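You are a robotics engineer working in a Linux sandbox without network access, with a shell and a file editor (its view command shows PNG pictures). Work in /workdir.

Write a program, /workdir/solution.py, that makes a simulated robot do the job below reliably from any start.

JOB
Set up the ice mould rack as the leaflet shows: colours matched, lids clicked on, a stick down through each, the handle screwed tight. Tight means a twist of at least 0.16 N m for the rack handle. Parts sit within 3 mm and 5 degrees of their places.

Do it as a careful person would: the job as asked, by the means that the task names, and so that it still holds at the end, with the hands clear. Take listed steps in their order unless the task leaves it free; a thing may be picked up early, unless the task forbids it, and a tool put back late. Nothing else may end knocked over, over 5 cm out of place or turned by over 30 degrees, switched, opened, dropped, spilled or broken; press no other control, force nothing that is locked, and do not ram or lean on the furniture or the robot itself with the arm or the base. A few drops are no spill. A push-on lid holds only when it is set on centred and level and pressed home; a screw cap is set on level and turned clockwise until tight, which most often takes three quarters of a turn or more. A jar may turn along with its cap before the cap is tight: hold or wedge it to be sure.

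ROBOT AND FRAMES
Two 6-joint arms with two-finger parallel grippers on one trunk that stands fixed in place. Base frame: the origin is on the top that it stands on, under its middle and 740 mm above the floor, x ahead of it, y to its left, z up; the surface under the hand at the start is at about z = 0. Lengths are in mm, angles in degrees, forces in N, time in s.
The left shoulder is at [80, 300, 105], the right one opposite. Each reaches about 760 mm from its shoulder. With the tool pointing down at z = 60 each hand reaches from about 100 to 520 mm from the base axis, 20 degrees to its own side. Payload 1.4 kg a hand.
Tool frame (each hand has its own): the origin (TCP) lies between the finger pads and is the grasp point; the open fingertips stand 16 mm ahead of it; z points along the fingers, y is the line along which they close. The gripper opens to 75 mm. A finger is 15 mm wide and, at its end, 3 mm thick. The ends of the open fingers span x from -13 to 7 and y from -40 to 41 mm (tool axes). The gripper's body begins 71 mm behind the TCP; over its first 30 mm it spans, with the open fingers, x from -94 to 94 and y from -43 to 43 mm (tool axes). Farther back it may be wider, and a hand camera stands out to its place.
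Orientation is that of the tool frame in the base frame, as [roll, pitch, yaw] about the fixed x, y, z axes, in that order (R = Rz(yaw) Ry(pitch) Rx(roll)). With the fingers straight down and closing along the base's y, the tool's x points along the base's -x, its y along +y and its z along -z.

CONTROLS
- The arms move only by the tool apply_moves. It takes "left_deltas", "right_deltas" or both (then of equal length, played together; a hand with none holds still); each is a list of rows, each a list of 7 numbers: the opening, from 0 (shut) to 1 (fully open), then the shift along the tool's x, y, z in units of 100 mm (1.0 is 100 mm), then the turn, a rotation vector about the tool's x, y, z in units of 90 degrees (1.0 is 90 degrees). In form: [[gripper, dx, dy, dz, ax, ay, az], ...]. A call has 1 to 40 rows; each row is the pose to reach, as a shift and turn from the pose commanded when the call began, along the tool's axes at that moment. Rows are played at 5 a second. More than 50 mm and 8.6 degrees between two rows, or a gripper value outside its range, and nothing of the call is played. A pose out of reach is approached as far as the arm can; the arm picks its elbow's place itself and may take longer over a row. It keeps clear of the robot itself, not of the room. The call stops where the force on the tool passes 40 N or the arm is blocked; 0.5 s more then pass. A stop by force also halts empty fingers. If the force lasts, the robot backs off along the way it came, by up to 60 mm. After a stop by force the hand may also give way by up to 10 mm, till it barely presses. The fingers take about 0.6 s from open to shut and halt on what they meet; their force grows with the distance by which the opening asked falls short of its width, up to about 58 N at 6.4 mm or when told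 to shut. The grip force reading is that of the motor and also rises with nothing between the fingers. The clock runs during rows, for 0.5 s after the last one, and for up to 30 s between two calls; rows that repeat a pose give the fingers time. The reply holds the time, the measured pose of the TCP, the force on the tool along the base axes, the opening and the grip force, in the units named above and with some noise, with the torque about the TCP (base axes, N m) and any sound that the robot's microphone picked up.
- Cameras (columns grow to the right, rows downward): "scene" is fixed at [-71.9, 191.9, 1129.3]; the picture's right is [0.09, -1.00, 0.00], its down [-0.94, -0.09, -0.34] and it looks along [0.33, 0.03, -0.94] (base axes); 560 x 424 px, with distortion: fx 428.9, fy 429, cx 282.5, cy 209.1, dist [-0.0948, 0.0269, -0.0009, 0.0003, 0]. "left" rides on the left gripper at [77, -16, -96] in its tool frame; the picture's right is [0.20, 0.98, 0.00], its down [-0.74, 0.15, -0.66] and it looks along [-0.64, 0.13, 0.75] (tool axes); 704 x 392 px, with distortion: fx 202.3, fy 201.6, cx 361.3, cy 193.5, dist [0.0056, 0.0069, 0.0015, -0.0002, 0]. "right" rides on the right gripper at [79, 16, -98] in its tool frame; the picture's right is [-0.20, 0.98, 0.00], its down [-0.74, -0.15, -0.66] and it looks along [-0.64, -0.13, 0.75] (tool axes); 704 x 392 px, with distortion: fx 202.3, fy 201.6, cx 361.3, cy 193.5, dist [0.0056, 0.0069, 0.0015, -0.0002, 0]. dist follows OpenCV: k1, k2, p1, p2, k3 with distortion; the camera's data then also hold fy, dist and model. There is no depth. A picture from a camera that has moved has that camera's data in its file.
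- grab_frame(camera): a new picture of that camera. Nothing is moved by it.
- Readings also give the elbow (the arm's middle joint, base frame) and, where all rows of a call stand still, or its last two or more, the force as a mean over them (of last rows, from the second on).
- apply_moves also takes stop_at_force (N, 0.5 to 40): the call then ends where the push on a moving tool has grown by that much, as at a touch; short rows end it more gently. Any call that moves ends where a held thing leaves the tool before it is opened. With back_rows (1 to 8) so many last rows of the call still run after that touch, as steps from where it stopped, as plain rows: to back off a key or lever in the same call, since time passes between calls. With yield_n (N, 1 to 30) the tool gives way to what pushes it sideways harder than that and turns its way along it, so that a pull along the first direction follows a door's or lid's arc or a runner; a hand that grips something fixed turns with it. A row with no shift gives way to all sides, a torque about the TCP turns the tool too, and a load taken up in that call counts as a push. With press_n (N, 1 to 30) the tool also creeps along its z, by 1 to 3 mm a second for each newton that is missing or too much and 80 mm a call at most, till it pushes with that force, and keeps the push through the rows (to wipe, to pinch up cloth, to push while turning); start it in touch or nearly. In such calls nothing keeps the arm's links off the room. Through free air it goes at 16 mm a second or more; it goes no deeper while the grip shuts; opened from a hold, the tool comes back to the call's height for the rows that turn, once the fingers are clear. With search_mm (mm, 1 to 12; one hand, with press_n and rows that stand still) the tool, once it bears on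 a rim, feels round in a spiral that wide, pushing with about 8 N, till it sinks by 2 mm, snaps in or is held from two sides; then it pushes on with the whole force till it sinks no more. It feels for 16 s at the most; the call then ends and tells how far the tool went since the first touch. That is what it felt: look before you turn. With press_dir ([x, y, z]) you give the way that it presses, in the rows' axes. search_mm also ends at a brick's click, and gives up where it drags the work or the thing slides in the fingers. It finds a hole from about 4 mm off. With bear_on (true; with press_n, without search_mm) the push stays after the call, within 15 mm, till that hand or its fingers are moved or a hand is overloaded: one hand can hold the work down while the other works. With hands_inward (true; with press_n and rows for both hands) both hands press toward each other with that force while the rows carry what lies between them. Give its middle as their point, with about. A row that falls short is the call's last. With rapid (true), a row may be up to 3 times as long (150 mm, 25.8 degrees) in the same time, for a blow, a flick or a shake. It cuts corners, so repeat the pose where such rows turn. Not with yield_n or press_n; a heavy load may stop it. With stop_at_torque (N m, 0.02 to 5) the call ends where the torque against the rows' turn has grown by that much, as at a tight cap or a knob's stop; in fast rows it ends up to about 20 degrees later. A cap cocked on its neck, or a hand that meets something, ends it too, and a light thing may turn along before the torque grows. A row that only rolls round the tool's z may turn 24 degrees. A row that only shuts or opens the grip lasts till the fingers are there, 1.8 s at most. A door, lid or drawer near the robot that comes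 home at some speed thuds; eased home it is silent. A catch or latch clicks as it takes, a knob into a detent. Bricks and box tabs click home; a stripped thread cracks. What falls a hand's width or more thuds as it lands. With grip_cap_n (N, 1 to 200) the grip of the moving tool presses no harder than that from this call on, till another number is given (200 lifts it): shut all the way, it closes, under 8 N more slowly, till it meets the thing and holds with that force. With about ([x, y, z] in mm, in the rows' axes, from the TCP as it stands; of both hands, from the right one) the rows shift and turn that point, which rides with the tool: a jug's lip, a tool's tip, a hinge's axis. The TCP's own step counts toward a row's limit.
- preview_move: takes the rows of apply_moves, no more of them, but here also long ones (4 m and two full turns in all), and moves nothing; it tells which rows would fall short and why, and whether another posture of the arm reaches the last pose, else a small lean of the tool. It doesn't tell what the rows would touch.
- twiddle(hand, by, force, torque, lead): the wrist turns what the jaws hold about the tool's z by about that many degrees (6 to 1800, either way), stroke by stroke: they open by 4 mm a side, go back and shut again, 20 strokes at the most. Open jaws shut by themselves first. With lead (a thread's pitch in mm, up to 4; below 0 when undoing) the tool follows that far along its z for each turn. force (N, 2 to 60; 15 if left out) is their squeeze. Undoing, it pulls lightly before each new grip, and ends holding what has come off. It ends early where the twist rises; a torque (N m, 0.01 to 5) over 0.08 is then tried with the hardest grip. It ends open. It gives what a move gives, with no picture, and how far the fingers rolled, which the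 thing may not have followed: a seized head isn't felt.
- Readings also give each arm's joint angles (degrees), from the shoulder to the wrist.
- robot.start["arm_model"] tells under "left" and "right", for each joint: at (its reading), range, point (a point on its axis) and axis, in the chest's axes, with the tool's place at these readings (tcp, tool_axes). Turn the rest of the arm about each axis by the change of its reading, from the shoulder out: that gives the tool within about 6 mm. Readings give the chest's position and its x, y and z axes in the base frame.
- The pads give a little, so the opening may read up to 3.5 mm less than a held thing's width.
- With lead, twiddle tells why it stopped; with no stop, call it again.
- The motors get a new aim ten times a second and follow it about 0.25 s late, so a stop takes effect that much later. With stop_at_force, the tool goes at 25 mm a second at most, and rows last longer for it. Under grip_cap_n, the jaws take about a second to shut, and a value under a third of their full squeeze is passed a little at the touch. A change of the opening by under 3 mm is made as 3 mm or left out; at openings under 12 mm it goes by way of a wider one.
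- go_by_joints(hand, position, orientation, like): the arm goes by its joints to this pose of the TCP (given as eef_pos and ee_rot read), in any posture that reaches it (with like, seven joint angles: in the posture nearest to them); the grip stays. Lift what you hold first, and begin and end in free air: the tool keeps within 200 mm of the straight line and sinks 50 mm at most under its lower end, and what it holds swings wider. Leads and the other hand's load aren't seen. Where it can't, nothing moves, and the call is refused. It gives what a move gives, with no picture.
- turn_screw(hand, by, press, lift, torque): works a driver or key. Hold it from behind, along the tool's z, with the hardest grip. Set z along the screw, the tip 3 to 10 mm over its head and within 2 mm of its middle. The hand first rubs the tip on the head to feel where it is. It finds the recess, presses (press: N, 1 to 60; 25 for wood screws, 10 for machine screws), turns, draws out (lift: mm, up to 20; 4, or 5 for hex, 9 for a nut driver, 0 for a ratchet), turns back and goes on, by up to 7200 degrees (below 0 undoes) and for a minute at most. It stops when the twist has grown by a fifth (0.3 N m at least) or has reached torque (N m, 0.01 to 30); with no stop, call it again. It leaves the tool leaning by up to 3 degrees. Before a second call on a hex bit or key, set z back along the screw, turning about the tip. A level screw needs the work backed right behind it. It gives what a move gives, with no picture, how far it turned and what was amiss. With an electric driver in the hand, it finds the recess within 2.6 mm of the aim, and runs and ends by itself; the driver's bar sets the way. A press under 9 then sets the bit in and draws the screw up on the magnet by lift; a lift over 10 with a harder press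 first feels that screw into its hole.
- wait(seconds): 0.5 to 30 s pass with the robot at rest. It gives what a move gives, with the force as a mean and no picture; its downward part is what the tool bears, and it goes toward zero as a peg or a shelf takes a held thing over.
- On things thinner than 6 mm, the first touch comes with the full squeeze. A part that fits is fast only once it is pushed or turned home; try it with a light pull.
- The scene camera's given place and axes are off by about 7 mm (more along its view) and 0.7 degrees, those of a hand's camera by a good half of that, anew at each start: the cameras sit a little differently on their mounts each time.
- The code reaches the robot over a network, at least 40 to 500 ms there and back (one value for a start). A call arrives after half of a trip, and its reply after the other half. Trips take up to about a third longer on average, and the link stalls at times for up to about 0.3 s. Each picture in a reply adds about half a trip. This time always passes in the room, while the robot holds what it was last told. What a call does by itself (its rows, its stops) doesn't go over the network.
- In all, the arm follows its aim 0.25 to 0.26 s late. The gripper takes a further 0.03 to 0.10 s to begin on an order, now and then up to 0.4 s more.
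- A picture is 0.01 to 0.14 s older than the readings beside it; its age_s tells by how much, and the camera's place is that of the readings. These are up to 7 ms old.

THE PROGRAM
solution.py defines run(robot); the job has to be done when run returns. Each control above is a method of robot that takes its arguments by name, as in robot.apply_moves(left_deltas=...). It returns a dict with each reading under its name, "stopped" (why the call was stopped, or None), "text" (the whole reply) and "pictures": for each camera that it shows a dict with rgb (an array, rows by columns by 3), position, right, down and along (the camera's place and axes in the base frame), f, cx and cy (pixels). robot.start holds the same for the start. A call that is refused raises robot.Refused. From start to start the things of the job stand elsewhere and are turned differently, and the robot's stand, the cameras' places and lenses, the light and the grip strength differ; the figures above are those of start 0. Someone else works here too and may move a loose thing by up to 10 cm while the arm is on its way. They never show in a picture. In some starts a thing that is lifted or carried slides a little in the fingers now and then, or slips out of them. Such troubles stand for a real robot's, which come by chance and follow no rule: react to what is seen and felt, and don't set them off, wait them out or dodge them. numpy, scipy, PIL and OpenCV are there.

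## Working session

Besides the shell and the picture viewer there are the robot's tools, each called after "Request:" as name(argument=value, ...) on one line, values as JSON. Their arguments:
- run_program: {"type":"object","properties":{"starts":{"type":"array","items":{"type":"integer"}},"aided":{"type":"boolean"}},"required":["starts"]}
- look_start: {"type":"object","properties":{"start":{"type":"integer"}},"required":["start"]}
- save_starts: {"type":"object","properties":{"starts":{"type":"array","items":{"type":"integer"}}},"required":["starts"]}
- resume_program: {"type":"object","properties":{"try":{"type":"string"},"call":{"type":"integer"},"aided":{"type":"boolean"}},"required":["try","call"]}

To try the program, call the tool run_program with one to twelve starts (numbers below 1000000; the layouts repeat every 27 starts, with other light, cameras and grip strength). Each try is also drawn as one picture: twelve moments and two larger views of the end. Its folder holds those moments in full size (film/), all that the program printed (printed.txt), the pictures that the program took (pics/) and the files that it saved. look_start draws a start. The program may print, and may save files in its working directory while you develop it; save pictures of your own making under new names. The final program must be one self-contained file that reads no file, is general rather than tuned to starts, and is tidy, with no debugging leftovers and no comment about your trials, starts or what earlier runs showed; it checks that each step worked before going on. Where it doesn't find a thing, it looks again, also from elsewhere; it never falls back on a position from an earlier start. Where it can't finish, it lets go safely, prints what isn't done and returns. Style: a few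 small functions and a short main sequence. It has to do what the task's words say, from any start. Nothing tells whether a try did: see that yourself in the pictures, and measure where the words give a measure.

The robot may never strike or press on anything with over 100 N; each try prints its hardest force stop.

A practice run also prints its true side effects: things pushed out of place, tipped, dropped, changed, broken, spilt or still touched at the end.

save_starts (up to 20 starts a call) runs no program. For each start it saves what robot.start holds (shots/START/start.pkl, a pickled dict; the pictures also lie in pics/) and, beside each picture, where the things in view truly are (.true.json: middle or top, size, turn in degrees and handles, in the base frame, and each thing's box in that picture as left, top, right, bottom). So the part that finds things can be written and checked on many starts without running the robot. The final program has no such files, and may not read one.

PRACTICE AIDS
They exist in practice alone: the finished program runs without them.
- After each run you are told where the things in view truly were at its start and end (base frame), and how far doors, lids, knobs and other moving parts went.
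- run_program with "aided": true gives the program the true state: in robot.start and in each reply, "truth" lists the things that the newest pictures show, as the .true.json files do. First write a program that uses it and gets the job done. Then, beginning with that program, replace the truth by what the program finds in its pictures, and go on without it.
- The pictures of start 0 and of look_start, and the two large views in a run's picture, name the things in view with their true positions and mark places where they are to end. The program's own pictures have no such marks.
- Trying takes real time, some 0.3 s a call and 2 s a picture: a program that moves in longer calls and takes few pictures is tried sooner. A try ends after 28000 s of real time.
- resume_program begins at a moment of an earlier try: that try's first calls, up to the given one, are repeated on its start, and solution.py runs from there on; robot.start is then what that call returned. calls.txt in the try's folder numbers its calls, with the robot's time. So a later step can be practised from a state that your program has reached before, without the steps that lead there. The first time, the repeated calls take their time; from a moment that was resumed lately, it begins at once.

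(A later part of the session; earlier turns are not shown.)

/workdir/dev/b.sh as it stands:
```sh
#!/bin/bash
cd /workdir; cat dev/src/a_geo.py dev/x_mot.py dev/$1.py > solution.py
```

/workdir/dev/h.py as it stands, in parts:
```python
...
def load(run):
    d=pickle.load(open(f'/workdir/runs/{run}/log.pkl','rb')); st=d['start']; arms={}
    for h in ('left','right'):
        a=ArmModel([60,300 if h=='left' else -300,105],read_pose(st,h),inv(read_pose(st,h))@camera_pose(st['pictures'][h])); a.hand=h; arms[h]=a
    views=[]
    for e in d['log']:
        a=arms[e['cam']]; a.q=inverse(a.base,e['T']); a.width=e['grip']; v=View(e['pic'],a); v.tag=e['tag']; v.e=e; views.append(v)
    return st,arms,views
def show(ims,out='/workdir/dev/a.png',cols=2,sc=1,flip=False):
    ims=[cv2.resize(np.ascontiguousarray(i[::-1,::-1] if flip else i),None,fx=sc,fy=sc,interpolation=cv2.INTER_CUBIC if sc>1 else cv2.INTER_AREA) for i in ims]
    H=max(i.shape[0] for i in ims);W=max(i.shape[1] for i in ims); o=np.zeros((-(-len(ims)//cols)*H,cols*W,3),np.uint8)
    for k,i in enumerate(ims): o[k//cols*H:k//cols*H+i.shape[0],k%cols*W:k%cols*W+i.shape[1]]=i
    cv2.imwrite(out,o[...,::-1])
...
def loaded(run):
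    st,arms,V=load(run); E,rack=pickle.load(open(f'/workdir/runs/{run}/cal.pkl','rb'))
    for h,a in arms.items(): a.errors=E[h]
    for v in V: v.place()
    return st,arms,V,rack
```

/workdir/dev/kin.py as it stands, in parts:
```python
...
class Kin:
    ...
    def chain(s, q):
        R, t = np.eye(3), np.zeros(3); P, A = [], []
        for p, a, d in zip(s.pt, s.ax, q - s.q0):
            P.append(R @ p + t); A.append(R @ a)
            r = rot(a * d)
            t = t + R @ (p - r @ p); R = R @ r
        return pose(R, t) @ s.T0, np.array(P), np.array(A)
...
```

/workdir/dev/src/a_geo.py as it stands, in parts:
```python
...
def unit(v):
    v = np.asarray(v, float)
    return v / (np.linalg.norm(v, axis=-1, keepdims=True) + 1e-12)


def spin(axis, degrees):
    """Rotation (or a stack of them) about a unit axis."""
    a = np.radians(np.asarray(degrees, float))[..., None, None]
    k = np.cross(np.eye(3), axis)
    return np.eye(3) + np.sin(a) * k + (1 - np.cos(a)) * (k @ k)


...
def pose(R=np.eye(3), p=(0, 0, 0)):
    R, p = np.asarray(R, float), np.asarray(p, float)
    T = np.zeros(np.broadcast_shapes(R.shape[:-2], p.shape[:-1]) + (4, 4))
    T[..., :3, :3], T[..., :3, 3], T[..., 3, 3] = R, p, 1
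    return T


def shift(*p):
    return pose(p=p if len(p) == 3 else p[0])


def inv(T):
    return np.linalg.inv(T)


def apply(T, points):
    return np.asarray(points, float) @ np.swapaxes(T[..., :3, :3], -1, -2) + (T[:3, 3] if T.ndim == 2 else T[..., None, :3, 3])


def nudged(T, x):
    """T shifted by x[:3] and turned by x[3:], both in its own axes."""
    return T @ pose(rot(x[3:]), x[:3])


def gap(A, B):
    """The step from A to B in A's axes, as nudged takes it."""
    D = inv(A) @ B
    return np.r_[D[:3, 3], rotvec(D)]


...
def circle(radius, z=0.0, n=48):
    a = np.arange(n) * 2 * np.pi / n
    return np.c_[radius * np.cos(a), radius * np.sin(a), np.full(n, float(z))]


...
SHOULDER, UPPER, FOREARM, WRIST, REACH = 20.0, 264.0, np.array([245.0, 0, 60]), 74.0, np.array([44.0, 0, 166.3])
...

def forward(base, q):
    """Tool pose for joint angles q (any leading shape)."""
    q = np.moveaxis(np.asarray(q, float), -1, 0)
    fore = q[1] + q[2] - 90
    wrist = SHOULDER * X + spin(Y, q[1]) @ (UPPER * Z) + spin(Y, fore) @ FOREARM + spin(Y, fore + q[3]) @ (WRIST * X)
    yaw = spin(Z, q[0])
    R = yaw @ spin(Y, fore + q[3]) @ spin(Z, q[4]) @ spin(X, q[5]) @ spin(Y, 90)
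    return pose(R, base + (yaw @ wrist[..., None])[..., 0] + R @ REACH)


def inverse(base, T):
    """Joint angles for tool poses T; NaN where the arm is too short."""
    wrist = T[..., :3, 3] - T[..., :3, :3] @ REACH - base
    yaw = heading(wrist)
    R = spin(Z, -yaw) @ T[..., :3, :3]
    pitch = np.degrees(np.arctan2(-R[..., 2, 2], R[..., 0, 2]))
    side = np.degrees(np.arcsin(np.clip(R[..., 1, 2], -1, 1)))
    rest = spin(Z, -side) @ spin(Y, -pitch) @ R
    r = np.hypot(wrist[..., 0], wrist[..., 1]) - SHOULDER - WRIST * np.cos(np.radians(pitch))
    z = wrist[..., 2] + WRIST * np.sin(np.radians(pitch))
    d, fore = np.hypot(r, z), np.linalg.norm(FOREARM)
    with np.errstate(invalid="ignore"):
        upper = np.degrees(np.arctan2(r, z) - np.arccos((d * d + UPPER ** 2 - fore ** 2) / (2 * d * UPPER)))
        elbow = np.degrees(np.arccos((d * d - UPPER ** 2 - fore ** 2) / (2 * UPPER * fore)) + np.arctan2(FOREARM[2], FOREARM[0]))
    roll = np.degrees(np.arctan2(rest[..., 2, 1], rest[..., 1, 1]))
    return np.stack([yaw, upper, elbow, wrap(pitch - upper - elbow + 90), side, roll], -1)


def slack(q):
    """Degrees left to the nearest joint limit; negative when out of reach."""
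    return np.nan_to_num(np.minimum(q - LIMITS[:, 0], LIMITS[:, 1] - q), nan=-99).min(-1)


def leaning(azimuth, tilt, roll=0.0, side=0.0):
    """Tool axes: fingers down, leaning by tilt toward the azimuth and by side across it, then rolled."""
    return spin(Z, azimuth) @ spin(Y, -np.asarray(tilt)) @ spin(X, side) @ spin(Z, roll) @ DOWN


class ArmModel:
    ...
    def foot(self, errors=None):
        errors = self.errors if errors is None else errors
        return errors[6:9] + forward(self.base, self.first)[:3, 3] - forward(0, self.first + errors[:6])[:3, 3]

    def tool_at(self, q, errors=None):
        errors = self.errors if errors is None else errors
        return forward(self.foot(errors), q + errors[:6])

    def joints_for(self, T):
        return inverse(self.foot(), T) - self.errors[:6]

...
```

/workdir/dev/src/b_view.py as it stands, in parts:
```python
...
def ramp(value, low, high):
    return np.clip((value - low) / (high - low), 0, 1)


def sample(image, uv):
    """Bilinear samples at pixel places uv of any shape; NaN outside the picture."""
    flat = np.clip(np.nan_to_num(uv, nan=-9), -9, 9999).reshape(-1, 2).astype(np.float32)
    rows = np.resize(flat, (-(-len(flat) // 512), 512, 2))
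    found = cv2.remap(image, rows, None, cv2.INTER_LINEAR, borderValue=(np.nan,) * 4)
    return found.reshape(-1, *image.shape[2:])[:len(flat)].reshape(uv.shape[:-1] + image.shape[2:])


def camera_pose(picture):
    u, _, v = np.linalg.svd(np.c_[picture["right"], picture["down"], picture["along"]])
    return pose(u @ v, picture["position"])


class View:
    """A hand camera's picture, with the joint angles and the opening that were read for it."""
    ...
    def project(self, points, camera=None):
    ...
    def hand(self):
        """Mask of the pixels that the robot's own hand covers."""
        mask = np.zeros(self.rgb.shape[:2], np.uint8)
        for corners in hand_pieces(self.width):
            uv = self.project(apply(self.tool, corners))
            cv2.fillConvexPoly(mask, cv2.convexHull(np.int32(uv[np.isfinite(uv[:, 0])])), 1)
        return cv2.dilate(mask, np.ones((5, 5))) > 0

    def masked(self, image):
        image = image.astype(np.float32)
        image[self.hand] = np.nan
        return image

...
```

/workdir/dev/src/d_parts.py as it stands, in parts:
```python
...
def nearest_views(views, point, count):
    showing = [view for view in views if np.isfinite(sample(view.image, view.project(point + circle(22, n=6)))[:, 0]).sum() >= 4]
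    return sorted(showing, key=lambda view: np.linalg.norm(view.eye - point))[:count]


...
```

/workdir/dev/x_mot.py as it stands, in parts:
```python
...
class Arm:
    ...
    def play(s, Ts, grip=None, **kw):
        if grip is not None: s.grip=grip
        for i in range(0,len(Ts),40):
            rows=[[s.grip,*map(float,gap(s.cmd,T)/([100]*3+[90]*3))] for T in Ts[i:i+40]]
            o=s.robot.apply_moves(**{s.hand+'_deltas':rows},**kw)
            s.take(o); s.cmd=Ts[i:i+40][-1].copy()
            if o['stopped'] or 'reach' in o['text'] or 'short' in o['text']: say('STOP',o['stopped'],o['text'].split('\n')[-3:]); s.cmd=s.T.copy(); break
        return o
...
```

```bash
cd /workdir; cat runs/009_start3/calls.txt | head -8; ls runs/009_start3; python3 - <<'EOF'
import pickle
d=pickle.load(open('/workdir/shots/0/start.pkl','rb'))
print(d['text']); print(d.keys())
import json,glob
for f in glob.glob('/workdir/shots/0/pics/*.true.json'):
    j=json.load(open(f)); print(f,[k for k in j if k!='things'])
    for t in j['things'][:20]: print('  ',t)
    break
EOF
```

```text
1 1.1 s apply_moves
2 3.0 s apply_moves
3 4.1 s apply_moves
4 5.3 s apply_moves
5 6.7 s apply_moves
6 7.8 s apply_moves
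7 9.1 s apply_moves
8 10.6 s apply_moves
calls.txt
film
film.png
fr.pkl
out.txt
pics
printed.txt
solution.py
clock: 0.0
left_eef_pos: [395.3, 295.7, 114.9]
left_ee_rot: [-179.7, -1.3, -180.0]
left_wrist_force: [0.3, -0.2, 0.0]
left_ft_torque: [0.02, 0.0, 0.01]
left_grip_width: 74.9
left_gripper_force: 0.1
left_joint angles: [0.5, 25.3, 0.0, 76.2, 79.9, 89.7, 0.6]
left_elbow: [192.9, 298.9, 344.1]
right_eef_pos: [396.7, -295.4, 120.9]
right_ee_rot: [179.6, -1.8, 179.9]
right_wrist_force: [-0.4, 0.7, -0.1]
right_ft_torque: [0.02, 0.02, 0.0]
right_grip_width: 74.9
right_gripper_force: 0.0
right_joint angles: [0.5, 26.2, 0.0, 73.6, 82.0, 89.6, 0.6]
right_elbow: [196.9, -299.0, 342.0]
chest position: [-0.1, -0.0, 104.9]
chest axes: [[1.0, 0.0, 0.0], [0.0, 1.0, 0.0], [0.0, 0.0, 1.0]]
dict_keys(['stopped', 'text', 'clock', 'left_eef_pos', 'left_ee_rot', 'left_wrist_force', 'left_ft_torque', 'left_grip_width', 'left_gripper_force', 'left_joint angles', 'left_elbow', 'right_eef_pos', 'right_ee_rot', 'right_wrist_force', 'right_ft_torque', 'right_grip_width', 'right_gripper_force', 'right_joint angles', 'right_elbow', 'chest position', 'chest axes', 'pictures', 'arm_model'])
/workdir/shots/0/pics/000_scene.true.json ['time_s']
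   {'name': 'ice mould rack', 'centre': [298.0, 258.0, 31.0], 'size': [236.0, 166.0, 62.0], 'yaw': -89.0, 'tilt': 0, 'foot_top_z': [0.0, 62.0], 'box': [223, 179, 317, 246]}
   {'name': 'purple ice mould', 'centre': [323.0, 515.0, 43.0], 'size': [49.0, 49.0, 70.0], 'yaw': -90.0, 'tilt': 0, 'foot_top_z': [8.0, 78.0], 'box': [167, 177, 188, 201]}
   {'name': 'lolly stick', 'centre': [395.0, 75.0, 65.0], 'size': [10.0, 2.0, 114.0], 'yaw': -90.0, 'tilt': 0, 'foot_top_z': [8.0, 122.0], 'box': [339, 168, 348, 183]}
   {'name': 'purple ice mould', 'centre': [403.0, 586.0, 43.0], 'size': [49.0, 49.0, 70.0], 'yaw': -55.0, 'tilt': 0, 'foot_top_z': [8.0, 78.0], 'box': [146, 149, 168, 173]}
   {'name': 'lolly stick', 'centre': [395.0, 39.0, 65.0], 'size': [10.0, 2.0, 114.0], 'yaw': -90.0, 'tilt': 0, 'foot_top_z': [8.0, 122.0], 'box': [353, 169, 362, 184]}
   {'name': 'orange ice mould', 'centre': [57.0, 478.0, 35.0], 'size': [49.0, 49.0, 70.0], 'yaw': 56.0, 'tilt': 0, 'foot_top_z': [0.0, 70.0], 'box': [162, 278, 185, 299]}
   {'name': 'lolly stick', 'centre': [395.0, 3.0, 65.0], 'size': [10.0, 2.0, 114.0], 'yaw': -90.0, 'tilt': 0, 'foot_top_z': [8.0, 122.0], 'box': [366, 171, 375, 186]}
   {'name': 'orange ice mould', 'centre': [317.0, 441.0, 43.0], 'size': [49.0, 49.0, 70.0], 'yaw': 131.0, 'tilt': 0, 'foot_top_z': [8.0, 78.0], 'box': [193, 181, 213, 206]}
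   {'name': 'lolly stick', 'centre': [395.0, -33.0, 65.0], 'size': [10.0, 2.0, 114.0], 'yaw': -90.0, 'tilt': 0, 'foot_top_z': [8.0, 122.0], 'box': [379, 172, 389, 187]}
   {'name': 'green ice mould', 'centre': [165.0, 375.0, 21.0], 'size': [49.0, 49.0, 70.0], 'yaw': -76.0, 'tilt': 85, 'foot_top_z': [-12.0, 54.0], 'box': [214, 239, 230, 270]}
   {'name': 'lolly stick', 'centre': [395.0, -69.0, 65.0], 'size': [10.0, 2.0, 114.0], 'yaw': -90.0, 'tilt': 0, 'foot_top_z': [8.0, 122.0], 'box': [392, 174, 404, 188]}
   {'name': 'green ice mould', 'centre': [558.0, 547.0, 35.0], 'size': [49.0, 49.0, 70.0], 'yaw': 142.0, 'tilt': 0, 'foot_top_z': [0.0, 70.0], 'box': [172, 103, 192, 128]}
   {'name': 'lolly stick', 'centre': [395.0, -105.0, 65.0], 'size': [10.0, 2.0, 114.0], 'yaw': -90.0, 'tilt': 0, 'foot_top_z': [8.0, 122.0], 'box': [404, 174, 417, 189]}
   {'name': 'purple mould lid', 'centre': [224.0, -41.0, 21.0], 'size': [56.0, 56.0, 25.0], 'yaw': 102.0, 'tilt': 0, 'foot_top_z': [8.0, 33.0], 'box': [369, 238, 391, 259]}
   {'name': 'purple mould lid', 'centre': [323.0, -15.0, 21.0], 'size': [56.0, 56.0, 25.0], 'yaw': -90.0, 'tilt': 0, 'foot_top_z': [8.0, 33.0], 'box': [362, 202, 382, 223]}
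   {'name': 'orange mould lid', 'centre': [200.0, 84.0, 18.0], 'size': [56.0, 56.0, 25.0], 'yaw': -6.0, 'tilt': 12, 'foot_top_z': [-2.0, 38.0], 'box': [322, 242, 344, 263]}
```

```bash
cd /workdir/dev; cat > t14.py <<'EOF'
exec(open('h.py').read())
st,arms,V,rack=loaded('007_start1')
print([(i,v.tag,v.arm.hand[0],int(v.q[0])) for i,v in enumerate(V)])
vs=nearest_views(V,np.array([395,0,60.]),4)
show([v.rgb for v in vs],cols=2,sc=1,flip=True)
EOF
python3 t14.py
```

```text
[(0, 'far', 'l', -49), (1, 'far', 'l', -12), (2, 'far', 'l', 25), (3, 'far', 'l', 63), (4, 'far', 'l', 99), (5, 'near', 'l', 100), (6, 'near', 'l', 49), (7, 'near', 'l', 0), (8, 'near', 'l', -49), (9, 'cal', 'l', -1), (10, 'cal', 'l', -39), (11, 'cal', 'l', -81), (12, 'cal', 'l', -33), (13, 'cal', 'l', 6), (14, 'cal', 'l', -4), (15, 'cal', 'l', -59), (16, 'cal', 'l', -40), (17, 'far', 'r', -34), (18, 'far', 'r', 14), (19, 'far', 'r', 64), (20, 'near', 'r', 69), (21, 'near', 'r', 15), (22, 'near', 'r', -39), (23, 'cal', 'r', 54), (24, 'cal', 'r', 55), (25, 'cal', 'r', 80), (26, 'cal', 'r', 63), (27, 'cal', 'r', 82), (28, 'cal', 'r', 48), (29, 'cal', 'r', 49), (30, 'cal', 'r', 66)]
```

View /workdir/dev/a.png

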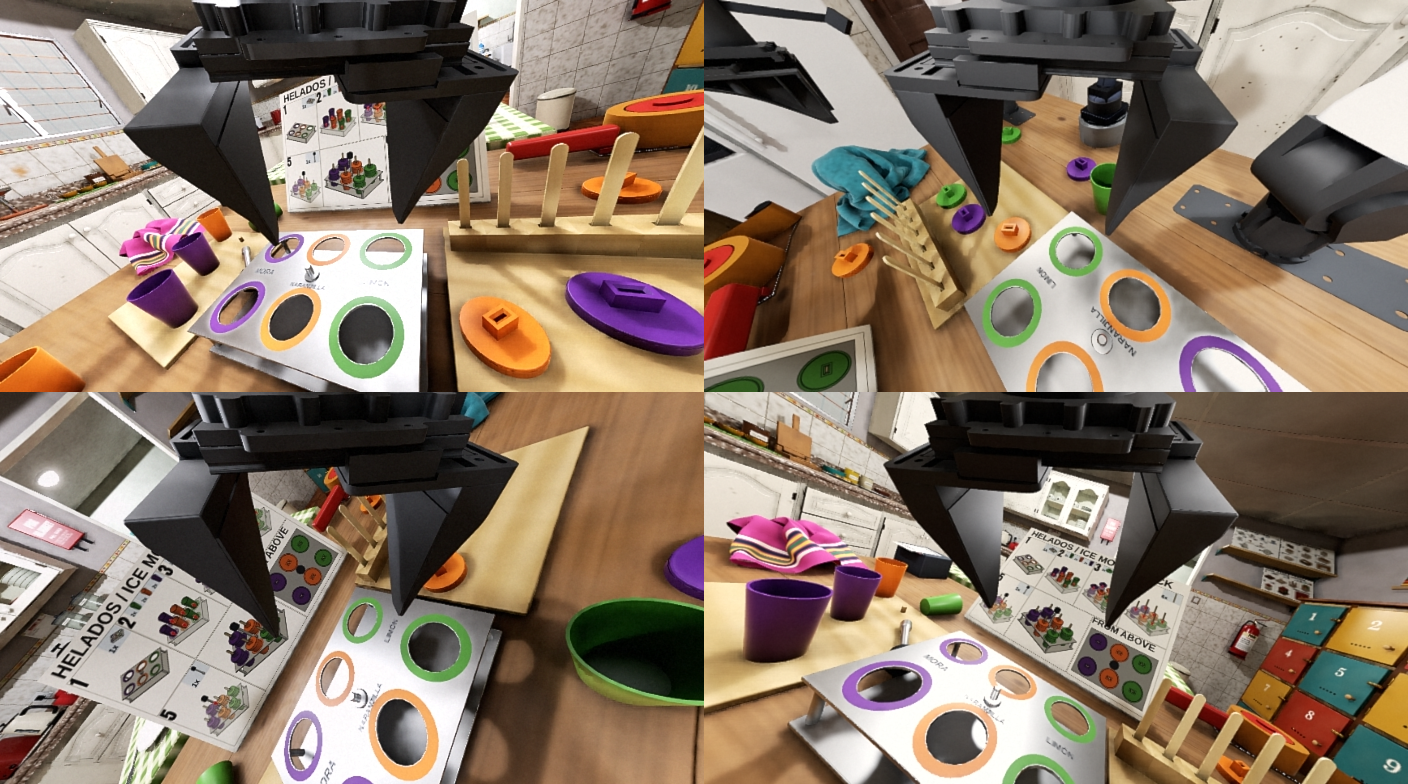

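```bash
cd /workdir/dev; python3 - <<'EOF'
import re
s=open('src/a_geo.py').read()
old=s[s.index('def forward(base, q):'):s.index('def inverse(base, T):')]
new='''def chain(base, q):
    """For joint angles q (any leading shape): the places of shoulder, elbow and the two wrist joints, and the tool's pose."""
    q = np.moveaxis(np.asarray(q, float), -1, 0)
    yaw, fore = spin(Z, q[0]), q[1] + q[2] - 90
    last = yaw @ spin(Y, fore + q[3])
    links = [yaw @ (SHOULDER * X), yaw @ spin(Y, q[1]) @ (UPPER * Z), yaw @ spin(Y, fore) @ FOREARM, last @ (WRIST * X)]
    joints = base + np.cumsum(links, 0)
    R = last @ spin(Z, q[4]) @ spin(X, q[5]) @ spin(Y, 90)
    return joints, pose(R, joints[-1] + R @ REACH)


def forward(base, q):
    return chain(base, q)[1]


'''
open('src/a_geo.py','w').write(s.replace(old,new))
EOF
cat > t16.py <<'EOF'
exec(open('h.py').read())
st,arms,V,rack=loaded('007_start1')
for a in arms.values(): a.errors[:]=0; a.width=75
pic=V[0].e['pic']
G=np.stack(np.meshgrid(np.arange(-40,600,10),np.arange(-520,800,10),indexing='ij'),-1).astype(float)
def cover(h,specs):
    a=arms[h]; tot=np.zeros(G.shape[:2])
    for r,az,z,tilt,roll in specs:
        T=pose(leaning(az,tilt,roll),np.r_[a.base[:2],0]+spin(Z,az)@[r,0,z]); a.q=a.joints_for(T); assert slack(a.q)>2,(r,az,z,tilt,roll,a.q)
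        v=View(pic,a); ok=np.ones(G.shape[:2],bool)
        for p in np.r_[circle(26,5,6),circle(26,70,6)]:
            P=np.dstack([G,np.zeros(G.shape[:2])])+p; ok&=np.isfinite(sample(v.bright,v.project(P)))
        d=np.linalg.norm(np.dstack([G,np.full(G.shape[:2],20)])-v.eye,axis=-1); tot+=ok*(d<480)
    return tot
sets={'A':([(280,az,170,4,80) for az in range(-75,121,24)],[(280,az,170,4,80) for az in range(-50,90,26)]),
'B':([(300,az,175,8,80) for az in range(-60,121,30)]+[(180,az,165,2,0) for az in (100,55,10,-35)],[(300,az,175,8,80) for az in range(-30,91,30)]+[(180,az,165,2,0) for az in (55,10,-35)]),
'C':([(330,az,180,12,70) for az in range(-45,121,30)]+[(200,az,166,2,-70) for az in (80,45,10,-25,-60)],[(330,az,180,12,70) for az in range(-15,81,30)]+[(200,az,166,2,-70) for az in (40,0,-40)]),
'D':([(330,az,180,12,-70) for az in range(-70,100,30)]+[(200,az,166,2,70) for az in (110,75,40,5,-30)],[(330,az,180,12,-70) for az in range(-45,61,30)]+[(200,az,166,2,70) for az in (70,30,-10)])}
ims=[]
for k,(l,r) in sets.items():
    t=cover('left',l)+cover('right',r); im=np.array([[200,0,0],[230,160,0],[200,200,80],[80,200,80],[30,150,30]],np.uint8)[np.minimum(t,4).astype(int)]
    for b in (300,-300): im[10,(b+520)//10]=0
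    ims.append(cv2.resize(np.pad(im[::-1,::-1],((1,1),(1,1),(0,0))),None,fx=4,fy=4,interpolation=cv2.INTER_NEAREST)); print(k,len(l),len(r))
show(ims,cols=2)
EOF
python3 t16.py
```

```text
A 9 6
B 11 8
C 11 7
D 11 7
```

View /workdir/dev/a.png

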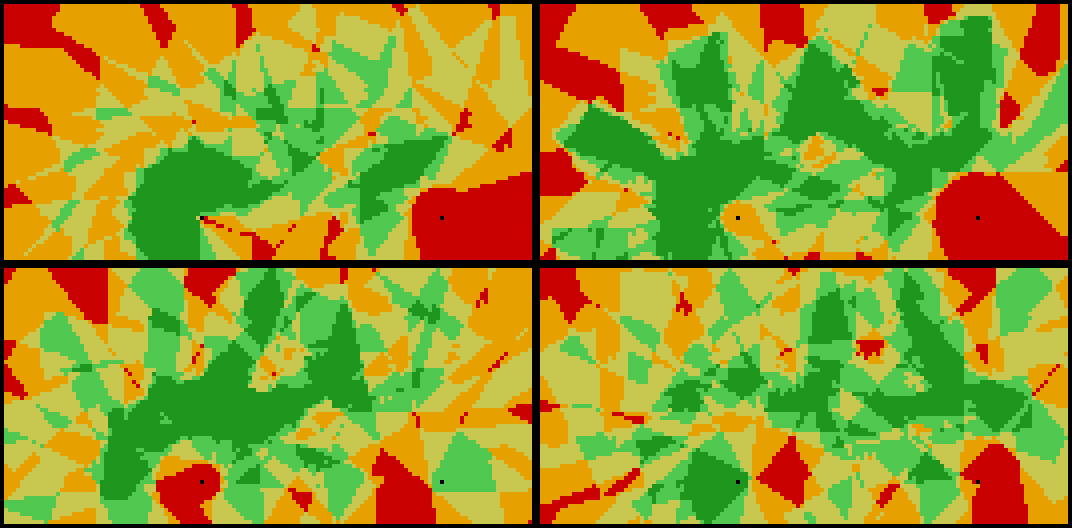

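```bash
cd /workdir/dev; cat > t16.py <<'EOF'
exec(open('h.py').read())
import itertools
st,arms,V,rack=loaded('007_start1')
for a in arms.values(): a.errors[:]=0; a.width=2
pic=V[0].e['pic']
G=np.stack(np.meshgrid(np.arange(-40,600,20),np.arange(-520,800,20),indexing='ij'),-1).astype(float)
rl=np.hypot(G[...,0]-60,G[...,1]-300); rr=np.hypot(G[...,0]-60,G[...,1]+300)
ROI=((rl<580)|(rr<540))&(rl>80)&(rr>100)&(G[...,1]>-470)&(G[...,1]<750)&(G[...,0]<570)&((G[...,0]>60)|(G[...,1]>400))&~((G[...,0]>500)&(abs(G[...,1]-250)<100))
P0=np.dstack([G,np.zeros(G.shape[:2])]); PTS=P0[:,:,None]+np.r_[circle(22,5,5),circle(24,65,5)]
def one(h,r,az,z,tilt,roll):
    a=arms[h]; T=pose(leaning(az,tilt,roll),np.r_[a.base[:2],0]+spin(Z,az)@[r,0,z]); a.q=a.joints_for(T)
    if slack(a.q)<3: return None
    v=View(pic,a); ok=np.isfinite(sample(v.masked(np.zeros((392,704))),v.project(PTS))).all(-1)
    d=np.linalg.norm(P0+20*Z-v.eye,axis=-1); return ok*ramp(d,600,380)
rings={}
for r,z,tilt in ((170,165,3),(230,170,3),(300,170,6),(360,175,14)):
  for roll in (-105,-80,-55,-30,0,30,55,80,105):
    for a0 in (-75,-55,-35):
      for a1 in (80,100,120):
        c=[one('left',r,az,z,tilt,roll) for az in np.linspace(a0,a1,6)]
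        if all(x is not None for x in c): rings[(r,z,tilt,roll,a0,a1)]=sum(c)
pickle.dump(rings,open('/tmp/rings.pkl','wb'))
keys=list(rings); A=np.array([rings[k][ROI] for k in keys]); L=(G[...,1]>-50)[ROI]
def sc(t): return (np.minimum(t,.7)*3+np.minimum(t,1.6)*1.5+np.minimum(t,2.5)*.4)
best=sorted(((sc(A[i,L]+A[:,L]).mean(1).max(),i,sc(A[i,L]+A[:,L]).mean(1).argmax()) for i in range(len(keys))),reverse=True)[:12:2]
for s,i,j in best: print(round(s,3),keys[i],keys[j])
left=rings[keys[best[0][1]]]+rings[keys[best[0][2]]]
R={}
for r,z,tilt in ((170,165,3),(230,170,3),(300,170,6),(360,175,14)):
  for roll in (-105,-80,-55,-30,0,30,55,80,105):
    for a0 in (-60,-35,-10):
      for a1 in (35,55,75):
        c=[one('right',r,az,z,tilt,roll) for az in np.linspace(a0,a1,4)]
        if all(x is not None for x in c): R[(r,z,tilt,roll,a0,a1)]=sum(c)
k2=list(R); B=np.array([R[k][ROI] for k in k2]); base=left[ROI]
b2=sorted(((sc(base+B[i]+B).mean(1).max(),i,sc(base+B[i]+B).mean(1).argmax()) for i in range(len(k2))),reverse=True)[:12:2]
for s,i,j in b2: print(round(s,3),k2[i],k2[j])
t=left+R[k2[b2[0][1]]]+R[k2[b2[0][2]]]
im=np.array([[200,0,0],[230,160,0],[200,200,80],[80,200,80],[30,150,30]],np.uint8)[np.minimum(np.round(t),4).astype(int)]; im[~ROI]//=3
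show([cv2.resize(im[::-1,::-1].copy(),None,fx=10,fy=10,interpolation=cv2.INTER_NEAREST)],cols=1)
EOF
time python3 t16.py
```

```text
5.422 (300, 170, 6, 105, -75, 80) (230, 170, 3, 0, -55, 120)
5.42 (230, 170, 3, 0, -75, 120) (300, 170, 6, 105, -75, 80)
5.419 (230, 170, 3, 0, -75, 100) (300, 170, 6, 105, -75, 100)
5.418 (230, 170, 3, 0, -75, 80) (230, 170, 3, 80, -75, 80)
5.413 (170, 165, 3, -55, -35, 120) (300, 170, 6, 0, -75, 80)
5.408 (230, 170, 3, 0, -55, 80) (300, 170, 6, 105, -75, 100)
5.474 (230, 170, 3, 55, -10, 35) (230, 170, 3, -55, -35, 55)
5.474 (230, 170, 3, -55, -10, 35) (170, 165, 3, 55, -10, 35)
5.474 (230, 170, 3, -55, -10, 55) (170, 165, 3, 55, -10, 35)
5.473 (300, 170, 6, -80, -35, 55) (170, 165, 3, 55, -10, 35)
5.473 (230, 170, 3, -55, -35, 35) (230, 170, 3, 55, -10, 35)
5.473 (170, 165, 3, -30, -35, 35) (230, 170, 3, 55, -10, 35)
real	0m12.526s
user	0m11.181s
sys	0m1.422s
```

View /workdir/dev/a.png

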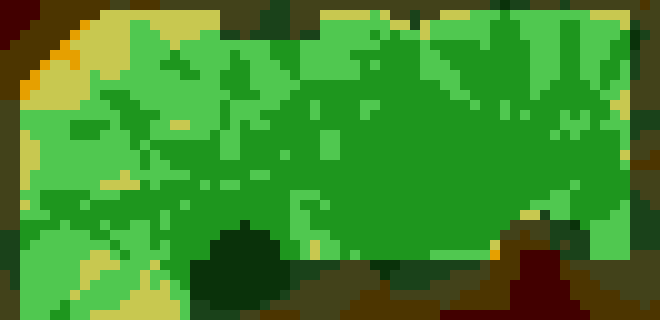

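```bash
cd /workdir/dev
cat > src/e_room.py <<'EOF'


# ---------------------------------------------------------------- what stands in the way

# A solid is a box with rounded upright edges, given in the axes of the thing that it belongs to:
# half its length, half its width, the rounding's radius at its foot and at its top, its foot and its top.
SOLIDS = {
    "mould": [(0, 0, 17.5, 24.5, 0, MOULD_HEIGHT)],
    "lid": [(0, 0, 28, 28, 3, 13), (10, 5.5, 0, 0, 13, 25)],
    "stick": [(5, 1, 0, 0, 0, 114)],
    "handle": [(0, 0, 7, 5, 0, 94), (0, 0, 16, 16, 94, 116)],
    "rack": [(83, 118, 0, 0, 0, PLATE_TOP), (0, 0, 8, 5, PLATE_TOP, 62)],
    "holder": [(112, 14, 0, 0, 0, 38)],
    "leaflet": [(8, 175, 0, 0, 0, 320)],
    "mast": [(0, 0, 52, 52, 0, 60), (0, 0, 30, 30, 60, 900)],
    "base": [(0, 0, 52, 52, 0, 70), (0, 0, 46, 46, 70, 150)],
}
FLOOR = 5.0


def beads(*knots, count):
    """Balls (x, y, z, radius) evenly along each stretch between these."""
    return np.vstack([np.linspace(a, b, count, endpoint=False) for a, b in zip(knots, knots[1:])] + [knots[-1:]])


FINGER = np.vstack([beads((tip, 1.5, 14.5, 1.5), (waist, 4, -7, 4), (root, 14, -55, 13), count=4)
                    for tip, waist, root in ((3.5, 3, -4), (0.5, -6, -18), (-2.5, -15, -32), (-5.5, -24, -46))]
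                   + [beads((-62, 15, -64, 15), (-80, 15, -64, 15), count=1)])
BODY = np.vstack([beads((-79, y, -79, 21), (-13, y, -79, 21), count=3) for y in (-32, -11, 11, 32)]
                 + [beads((-44, 0, -110, 36), (-44, 0, -180, 38), count=3), [(-84, 0, -112, 28)]])
CAMERA = beads((86, 17, -106, 32), (60, 14, -130, 20), (-5, 0, -135, 20), count=2)
CARRIED = {
    "mould": beads((0, 0, 14, 22), (0, 0, 58, 28), count=2),
    "lid": np.c_[circle(21, 8, 10), np.full(10, 9)],
    "stick": beads((0, 0, 4, 6), (0, 0, 110, 6), count=10),
    "handle": np.r_[beads((0, 0, 6, 9), (0, 0, 88, 7), count=7), [(0, 0, 105, 19)]],
}


def moved_balls(T, balls):
    centres = apply(T, balls[:, :3])
    return np.concatenate([centres, np.broadcast_to(balls[:, 3:], centres.shape[:-1] + (1,))], -1)


def link_solid(start, end, radius):
    along = unit(end - start)
    across = unit(np.cross(along, (0.3, 0.5, 0.8)))
    return pose(np.c_[across, np.cross(along, across), along], start), (0, 0, radius, radius, -0.7 * radius, np.linalg.norm(end - start) + 0.7 * radius)


def solids_of(kind, place):
    return [(place, solid) for solid in SOLIDS[kind]]


class Obstacles:
    """Solids, each with its pose, to measure distances from."""

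    FAR = 30.0

    def __init__(self, solids):
        self.places, self.sizes = (np.array(column, float) for column in zip(*solids))
        self.middles = self.places[:, :3, 3] + self.places[:, :3, 2] * self.sizes[:, 4:].mean(1, keepdims=True)
        halves = np.c_[self.sizes[:, :2] + self.sizes[:, 2:4].max(1, keepdims=True), np.diff(self.sizes[:, 4:]) / 2]
        self.bounds = (abs(self.places[:, :3, :3]) @ halves[..., None])[..., 0] + self.FAR

    def clearance(self, balls):
        """For each row of balls, the least distance to a solid or the table, up to FAR."""
        flat = balls.reshape(-1, 4)
        least = np.minimum(flat[:, 2] - FLOOR - flat[:, 3], self.FAR)
        reach = (flat[:, :3] - flat[:, 3:]).min(0), (flat[:, :3] + flat[:, 3:]).max(0)
        for n in np.flatnonzero(((self.middles + self.bounds > reach[0]) & (self.middles - self.bounds < reach[1])).all(1)):
            half_x, half_y, low_radius, top_radius, low, top = self.sizes[n]
            x, y, z = self.places[n, :3, :3].T @ (flat[:, :3] - self.places[n, :3, 3]).T
            x, y, beyond = np.maximum(abs(x) - half_x, 0), np.maximum(abs(y) - half_y, 0), np.maximum(low - z, z - top)
            aside = np.sqrt(x * x + y * y) - low_radius - (top_radius - low_radius) * ramp(z, low, top)
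            least = np.minimum(least, np.where((aside > 0) & (beyond > 0), np.sqrt(aside ** 2 + beyond ** 2), np.maximum(aside, beyond)) - flat[:, 3])
        return least.reshape(balls.shape[:-1]).min(-1)
EOF
cat > src/f_arm.py <<'EOF'


# ---------------------------------------------------------------- moving

class Trouble(Exception):
    """A step has not worked."""


def steps(start, end, mm, degrees):
    """Joint angles from start (left out) to end, so close together that the tool moves by this much at most."""
    tools = forward(0, np.linspace(start, end, 9))
    shifts = np.linalg.norm(np.diff(tools[:, :3, 3], axis=0), axis=1)
    turns = np.degrees(np.linalg.norm(np.diff(tools[:, :3, :3], axis=0), axis=(1, 2))) / 2 ** 0.5
    return np.linspace(start, end, 2 + int(8 * max(shifts.max() / mm, turns.max() / degrees)))[1:]


def along(points, mm, degrees):
    return np.vstack([steps(start, end, mm, degrees) for start, end in zip(points, points[1:])])


class Arm(ArmModel):
    """One arm with its hand. Poses are true ones; joint angles are those that are read."""

    PLAY = np.array([0.2, 0.48, 0.4, 0.28, 0.28, 0.25])  # how far friction keeps each joint behind its aim

    def __init__(self, robot, hand):
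        self.robot, self.hand, self.side = robot, hand, 1 if hand == "left" else -1
        start = self.read_pose(robot.start)
        super().__init__((60, 300 * self.side, 105), start, inv(start) @ camera_pose(robot.start["pictures"][hand]))
        self.read(robot.start)
        self.aim, self.trust, self.opening = self.q.copy(), np.ones(6), 75.0
        self.held = self.grip = None  # the part in the fingers, and its pose in the tool's axes

    def read_pose(self, reply):
        roll, pitch, yaw = reply[self.hand + "_ee_rot"]
        return pose(spin(Z, yaw) @ spin(Y, pitch) @ spin(X, roll), reply[self.hand + "_eef_pos"])

    def read(self, reply):
        self.reply, self.q = reply, inverse(self.base, self.read_pose(reply))
        self.width, self.force = reply[self.hand + "_grip_width"], np.array(reply[self.hand + "_wrist_force"])

    @property
    def tool(self):
        return self.tool_at(self.q)

    def look(self):
        return View(self.robot.grab_frame(camera=self.hand)["pictures"][self.hand], self)

    def send(self, aims, **options):
        """Plays rows that take the joints' aims through these angles. Tells why they were cut short, if they were."""
        for first in range(0, len(aims), 40):
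            rows = [[self.opening / 75, *gap(forward(0, self.aim), T) / np.repeat([100, 90], 3)] for T in forward(0, aims[first:first + 40])]
            self.read(self.robot.apply_moves(**{self.hand + "_deltas": np.array(rows).tolist()}, **options))
            self.aim = aims[first:first + 40][-1].copy()
            if self.reply["stopped"] or "short" in self.reply["text"]:
                self.aim, self.trust = self.q.copy(), np.zeros(6)
                return self.reply["stopped"] or "out of reach"
        return None

    def follow(self, path, mm=40, free=True, **options):
        """Takes the joints through these angles, with their aims leading by the play."""
        lead, aims = np.clip(self.aim - self.q, -self.PLAY, self.PLAY), [self.aim]
        for last, q in zip([self.q, *path], path):
            lead = np.clip(lead + 8 * (q - last), -self.PLAY, self.PLAY)
            aims.append(q + lead)
        before = self.q
        stopped = self.send(along(aims, mm, 7.5), **options)
        if free and not stopped:
            settled = (abs(self.q - before) > 2) & (abs(lead) == self.PLAY)
            self.aim -= settled * (1 - 0.75 * self.trust) * (self.aim - self.q - lead)
            self.trust[settled] = 1
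        return stopped

    def straight(self, T, mm=12, **options):
        """Takes the tool along a straight line to T."""
        step = gap(self.tool, T)
        count = 1 + int(max(np.linalg.norm(step[:3]) / mm, np.linalg.norm(step[3:]) / 6))
        path = self.joints_for(np.array([nudged(self.tool, step * part) for part in np.linspace(0, 1, count + 1)[1:]]))
        if slack(path).min() < -1:
            raise Trouble("the way is out of reach")
        return self.follow(path, **options)

    def settle(self, T, point=(0, 0, 0), within=0.7):
        """Corrects the joints till this point of the tool is where T has it."""
        goal = self.joints_for(T)
        for _ in range(4):
            if np.linalg.norm(apply(self.tool, point) - apply(T, point)) < within and abs(goal - self.q).max() < 0.6:
                break
            off = np.where(abs(goal - self.q) > 0.06, goal - self.q, 0)
            lead = np.clip(self.aim - self.q, -self.PLAY, self.PLAY)
            self.send(along([self.aim, self.aim + off + abs(np.sign(off)) * (0.85 * self.PLAY * np.sign(off) - lead)], 40, 7.5))

    def fingers(self, opening, force=None):
        """Opens the fingers to this width, or shuts them with this force."""
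        self.opening = float(opening)
        self.send(np.tile(self.aim, (1 if force is None else 3, 1)), **({} if force is None else {"grip_cap_n": force}))

    def balls(self, q, opening, carried=None):
        """The hand, the forearm and what is carried, as rows of balls for each set of joint angles."""
        joints, tool = chain(self.foot(), q + self.errors[:6])
        finger = FINGER + (0, opening / 2, 0, 0)
        hand = [finger, finger * (1, -1, 1, 1), BODY, CAMERA * (1, -self.side, 1, 1)] + ([] if carried is None else [carried])
        links = np.stack([joints[n] + (joints[n + 1] - joints[n]) * part for n, part in ((2, 0.5), (2, 0), (1, 0.75), (1, 0.5), (1, 0.25), (1, 0))], -2)
        return np.concatenate([moved_balls(tool, np.vstack(hand)), np.insert(links, 3, 45, -1)], -2)

    def own_room(self, q, balls):
        """How far the hand keeps from the arm's own base and upper arm."""
        shoulder, elbow = chain(self.foot(), q + self.errors[:6])[0][:2, ..., None, :]
        offset, axis = balls[..., :-6, :3] - shoulder, unit(elbow - shoulder)
        upper = np.linalg.norm(offset - axis * np.clip((offset * axis).sum(-1, keepdims=True), 0, UPPER), axis=-1) - 40 - balls[..., :-6, 3]
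        return np.minimum(upper.min(-1), Obstacles(solids_of("base", shift(*self.base[:2], 0))).clearance(balls[..., :-6, :]))

    def room(self, q, obstacles, opening, carried=None):
        balls = self.balls(q, opening, carried)
        return np.minimum(obstacles.clearance(balls), self.own_room(q, balls))

    def solids(self):
        """The arm as the other one has to mind it."""
        joints, tool = chain(self.foot(), self.q + self.errors[:6])
        links = [link_solid(start, end, 48) for start, end in zip(joints, joints[1:])]
        return links + solids_of("base", shift(*self.base[:2], 0)) + [(tool, (85, 35, 25, 25, -200, -55)), (tool, (30, 40, 25, 5, -55, 18))]

    def over(self, azimuth, radius, z, tilt=0.0, roll=0.0, side=0.0):
        """A tool pose, told from the arm's own base."""
        return pose(leaning(azimuth, tilt, roll, side), (*self.base[:2], z) + spin(Z, azimuth) @ (radius * X))

    def ways_out(self, q):
        """Postures that lift the hand from q, the nearest first."""
        T, azimuth = self.tool_at(q), q[0]
        high = np.r_[q[0], self.joints_for(self.over(azimuth, 290, 235, 24))[1:5], q[5]]
        lifted = [shift(T[:3, 3] + up * Z - back * T[:3, 2]) @ pose(spin(spin(Z, azimuth) @ Y, -lean) @ T[:3, :3])
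                  for up, back in ((25, 0), (0, 35), (55, 0), (20, 60), (90, 0), (130, 0)) for lean in (0, 12, 24)]
        ways = np.vstack([self.joints_for(np.array(lifted)), [(q + high) / 2, high]])
        ways = ways[slack(ways) > 1.5]
        return [[]] + [[way] for way in ways] + [[way, high] for way in ways[:-2:2]]

    def route(self, goal, obstacles):
        """Joint angles to pass on a way to the goal that keeps clear of the obstacles, or None."""
        carried = None if self.held is None else moved_balls(self.grip, CARRIED[self.held.kind])
        opening, known = self.width if self.held else max(self.width, self.opening), {}
        ends = np.array([self.q, goal])
        rooms, places = self.room(ends, obstacles, opening, carried), forward(0, ends)[:, :3, 3]

        def clear(start, end):
            if (key := (*start, *end)) not in known:
                q = steps(start, end, 14, 6)
                away = np.linalg.norm(forward(0, q)[:, None, :3, 3] - places, axis=-1)
                needed = np.minimum((np.minimum(rooms, 6) - 1.5 + 0.08 * away).min(1), 14)
                known[key] = all((self.room(q[n::3], obstacles, opening, carried) >= needed[n::3]).all() for n in range(min(3, len(q))))
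            return known[key]
        routes = [[self.q, *out, *back[::-1], goal] for out in self.ways_out(self.q) for back in self.ways_out(goal)]
        for points in sorted(routes, key=lambda points: np.linalg.norm(np.diff(points, axis=0) * (1, 1, 1, 0.7, 0.7, 0.4), axis=1).sum() + 3 * len(points)):
            legs = list(zip(points, points[1:]))
            if all(known.get((*start, *end), True) for start, end in legs) and all(clear(*leg) for leg in [legs[0], *legs[:0:-1]]):
                return points[1:]
        return None

    def travel(self, T, obstacles):
        """Takes the tool to T through free air."""
        goal = self.joints_for(T)
        points = self.route(goal, obstacles) if slack(goal) > 0 else None
        if points is None:
            raise Trouble("there is no clear way")
        path = np.vstack([np.r_[steps(start, end, 30, 6.5), [end]] for start, end in zip([self.q, *points], points)])
        if self.follow(path) or abs(self.q - goal).max() > 3:
            raise Trouble("the arm did not get there")
EOF
```

```text
(no output)
```

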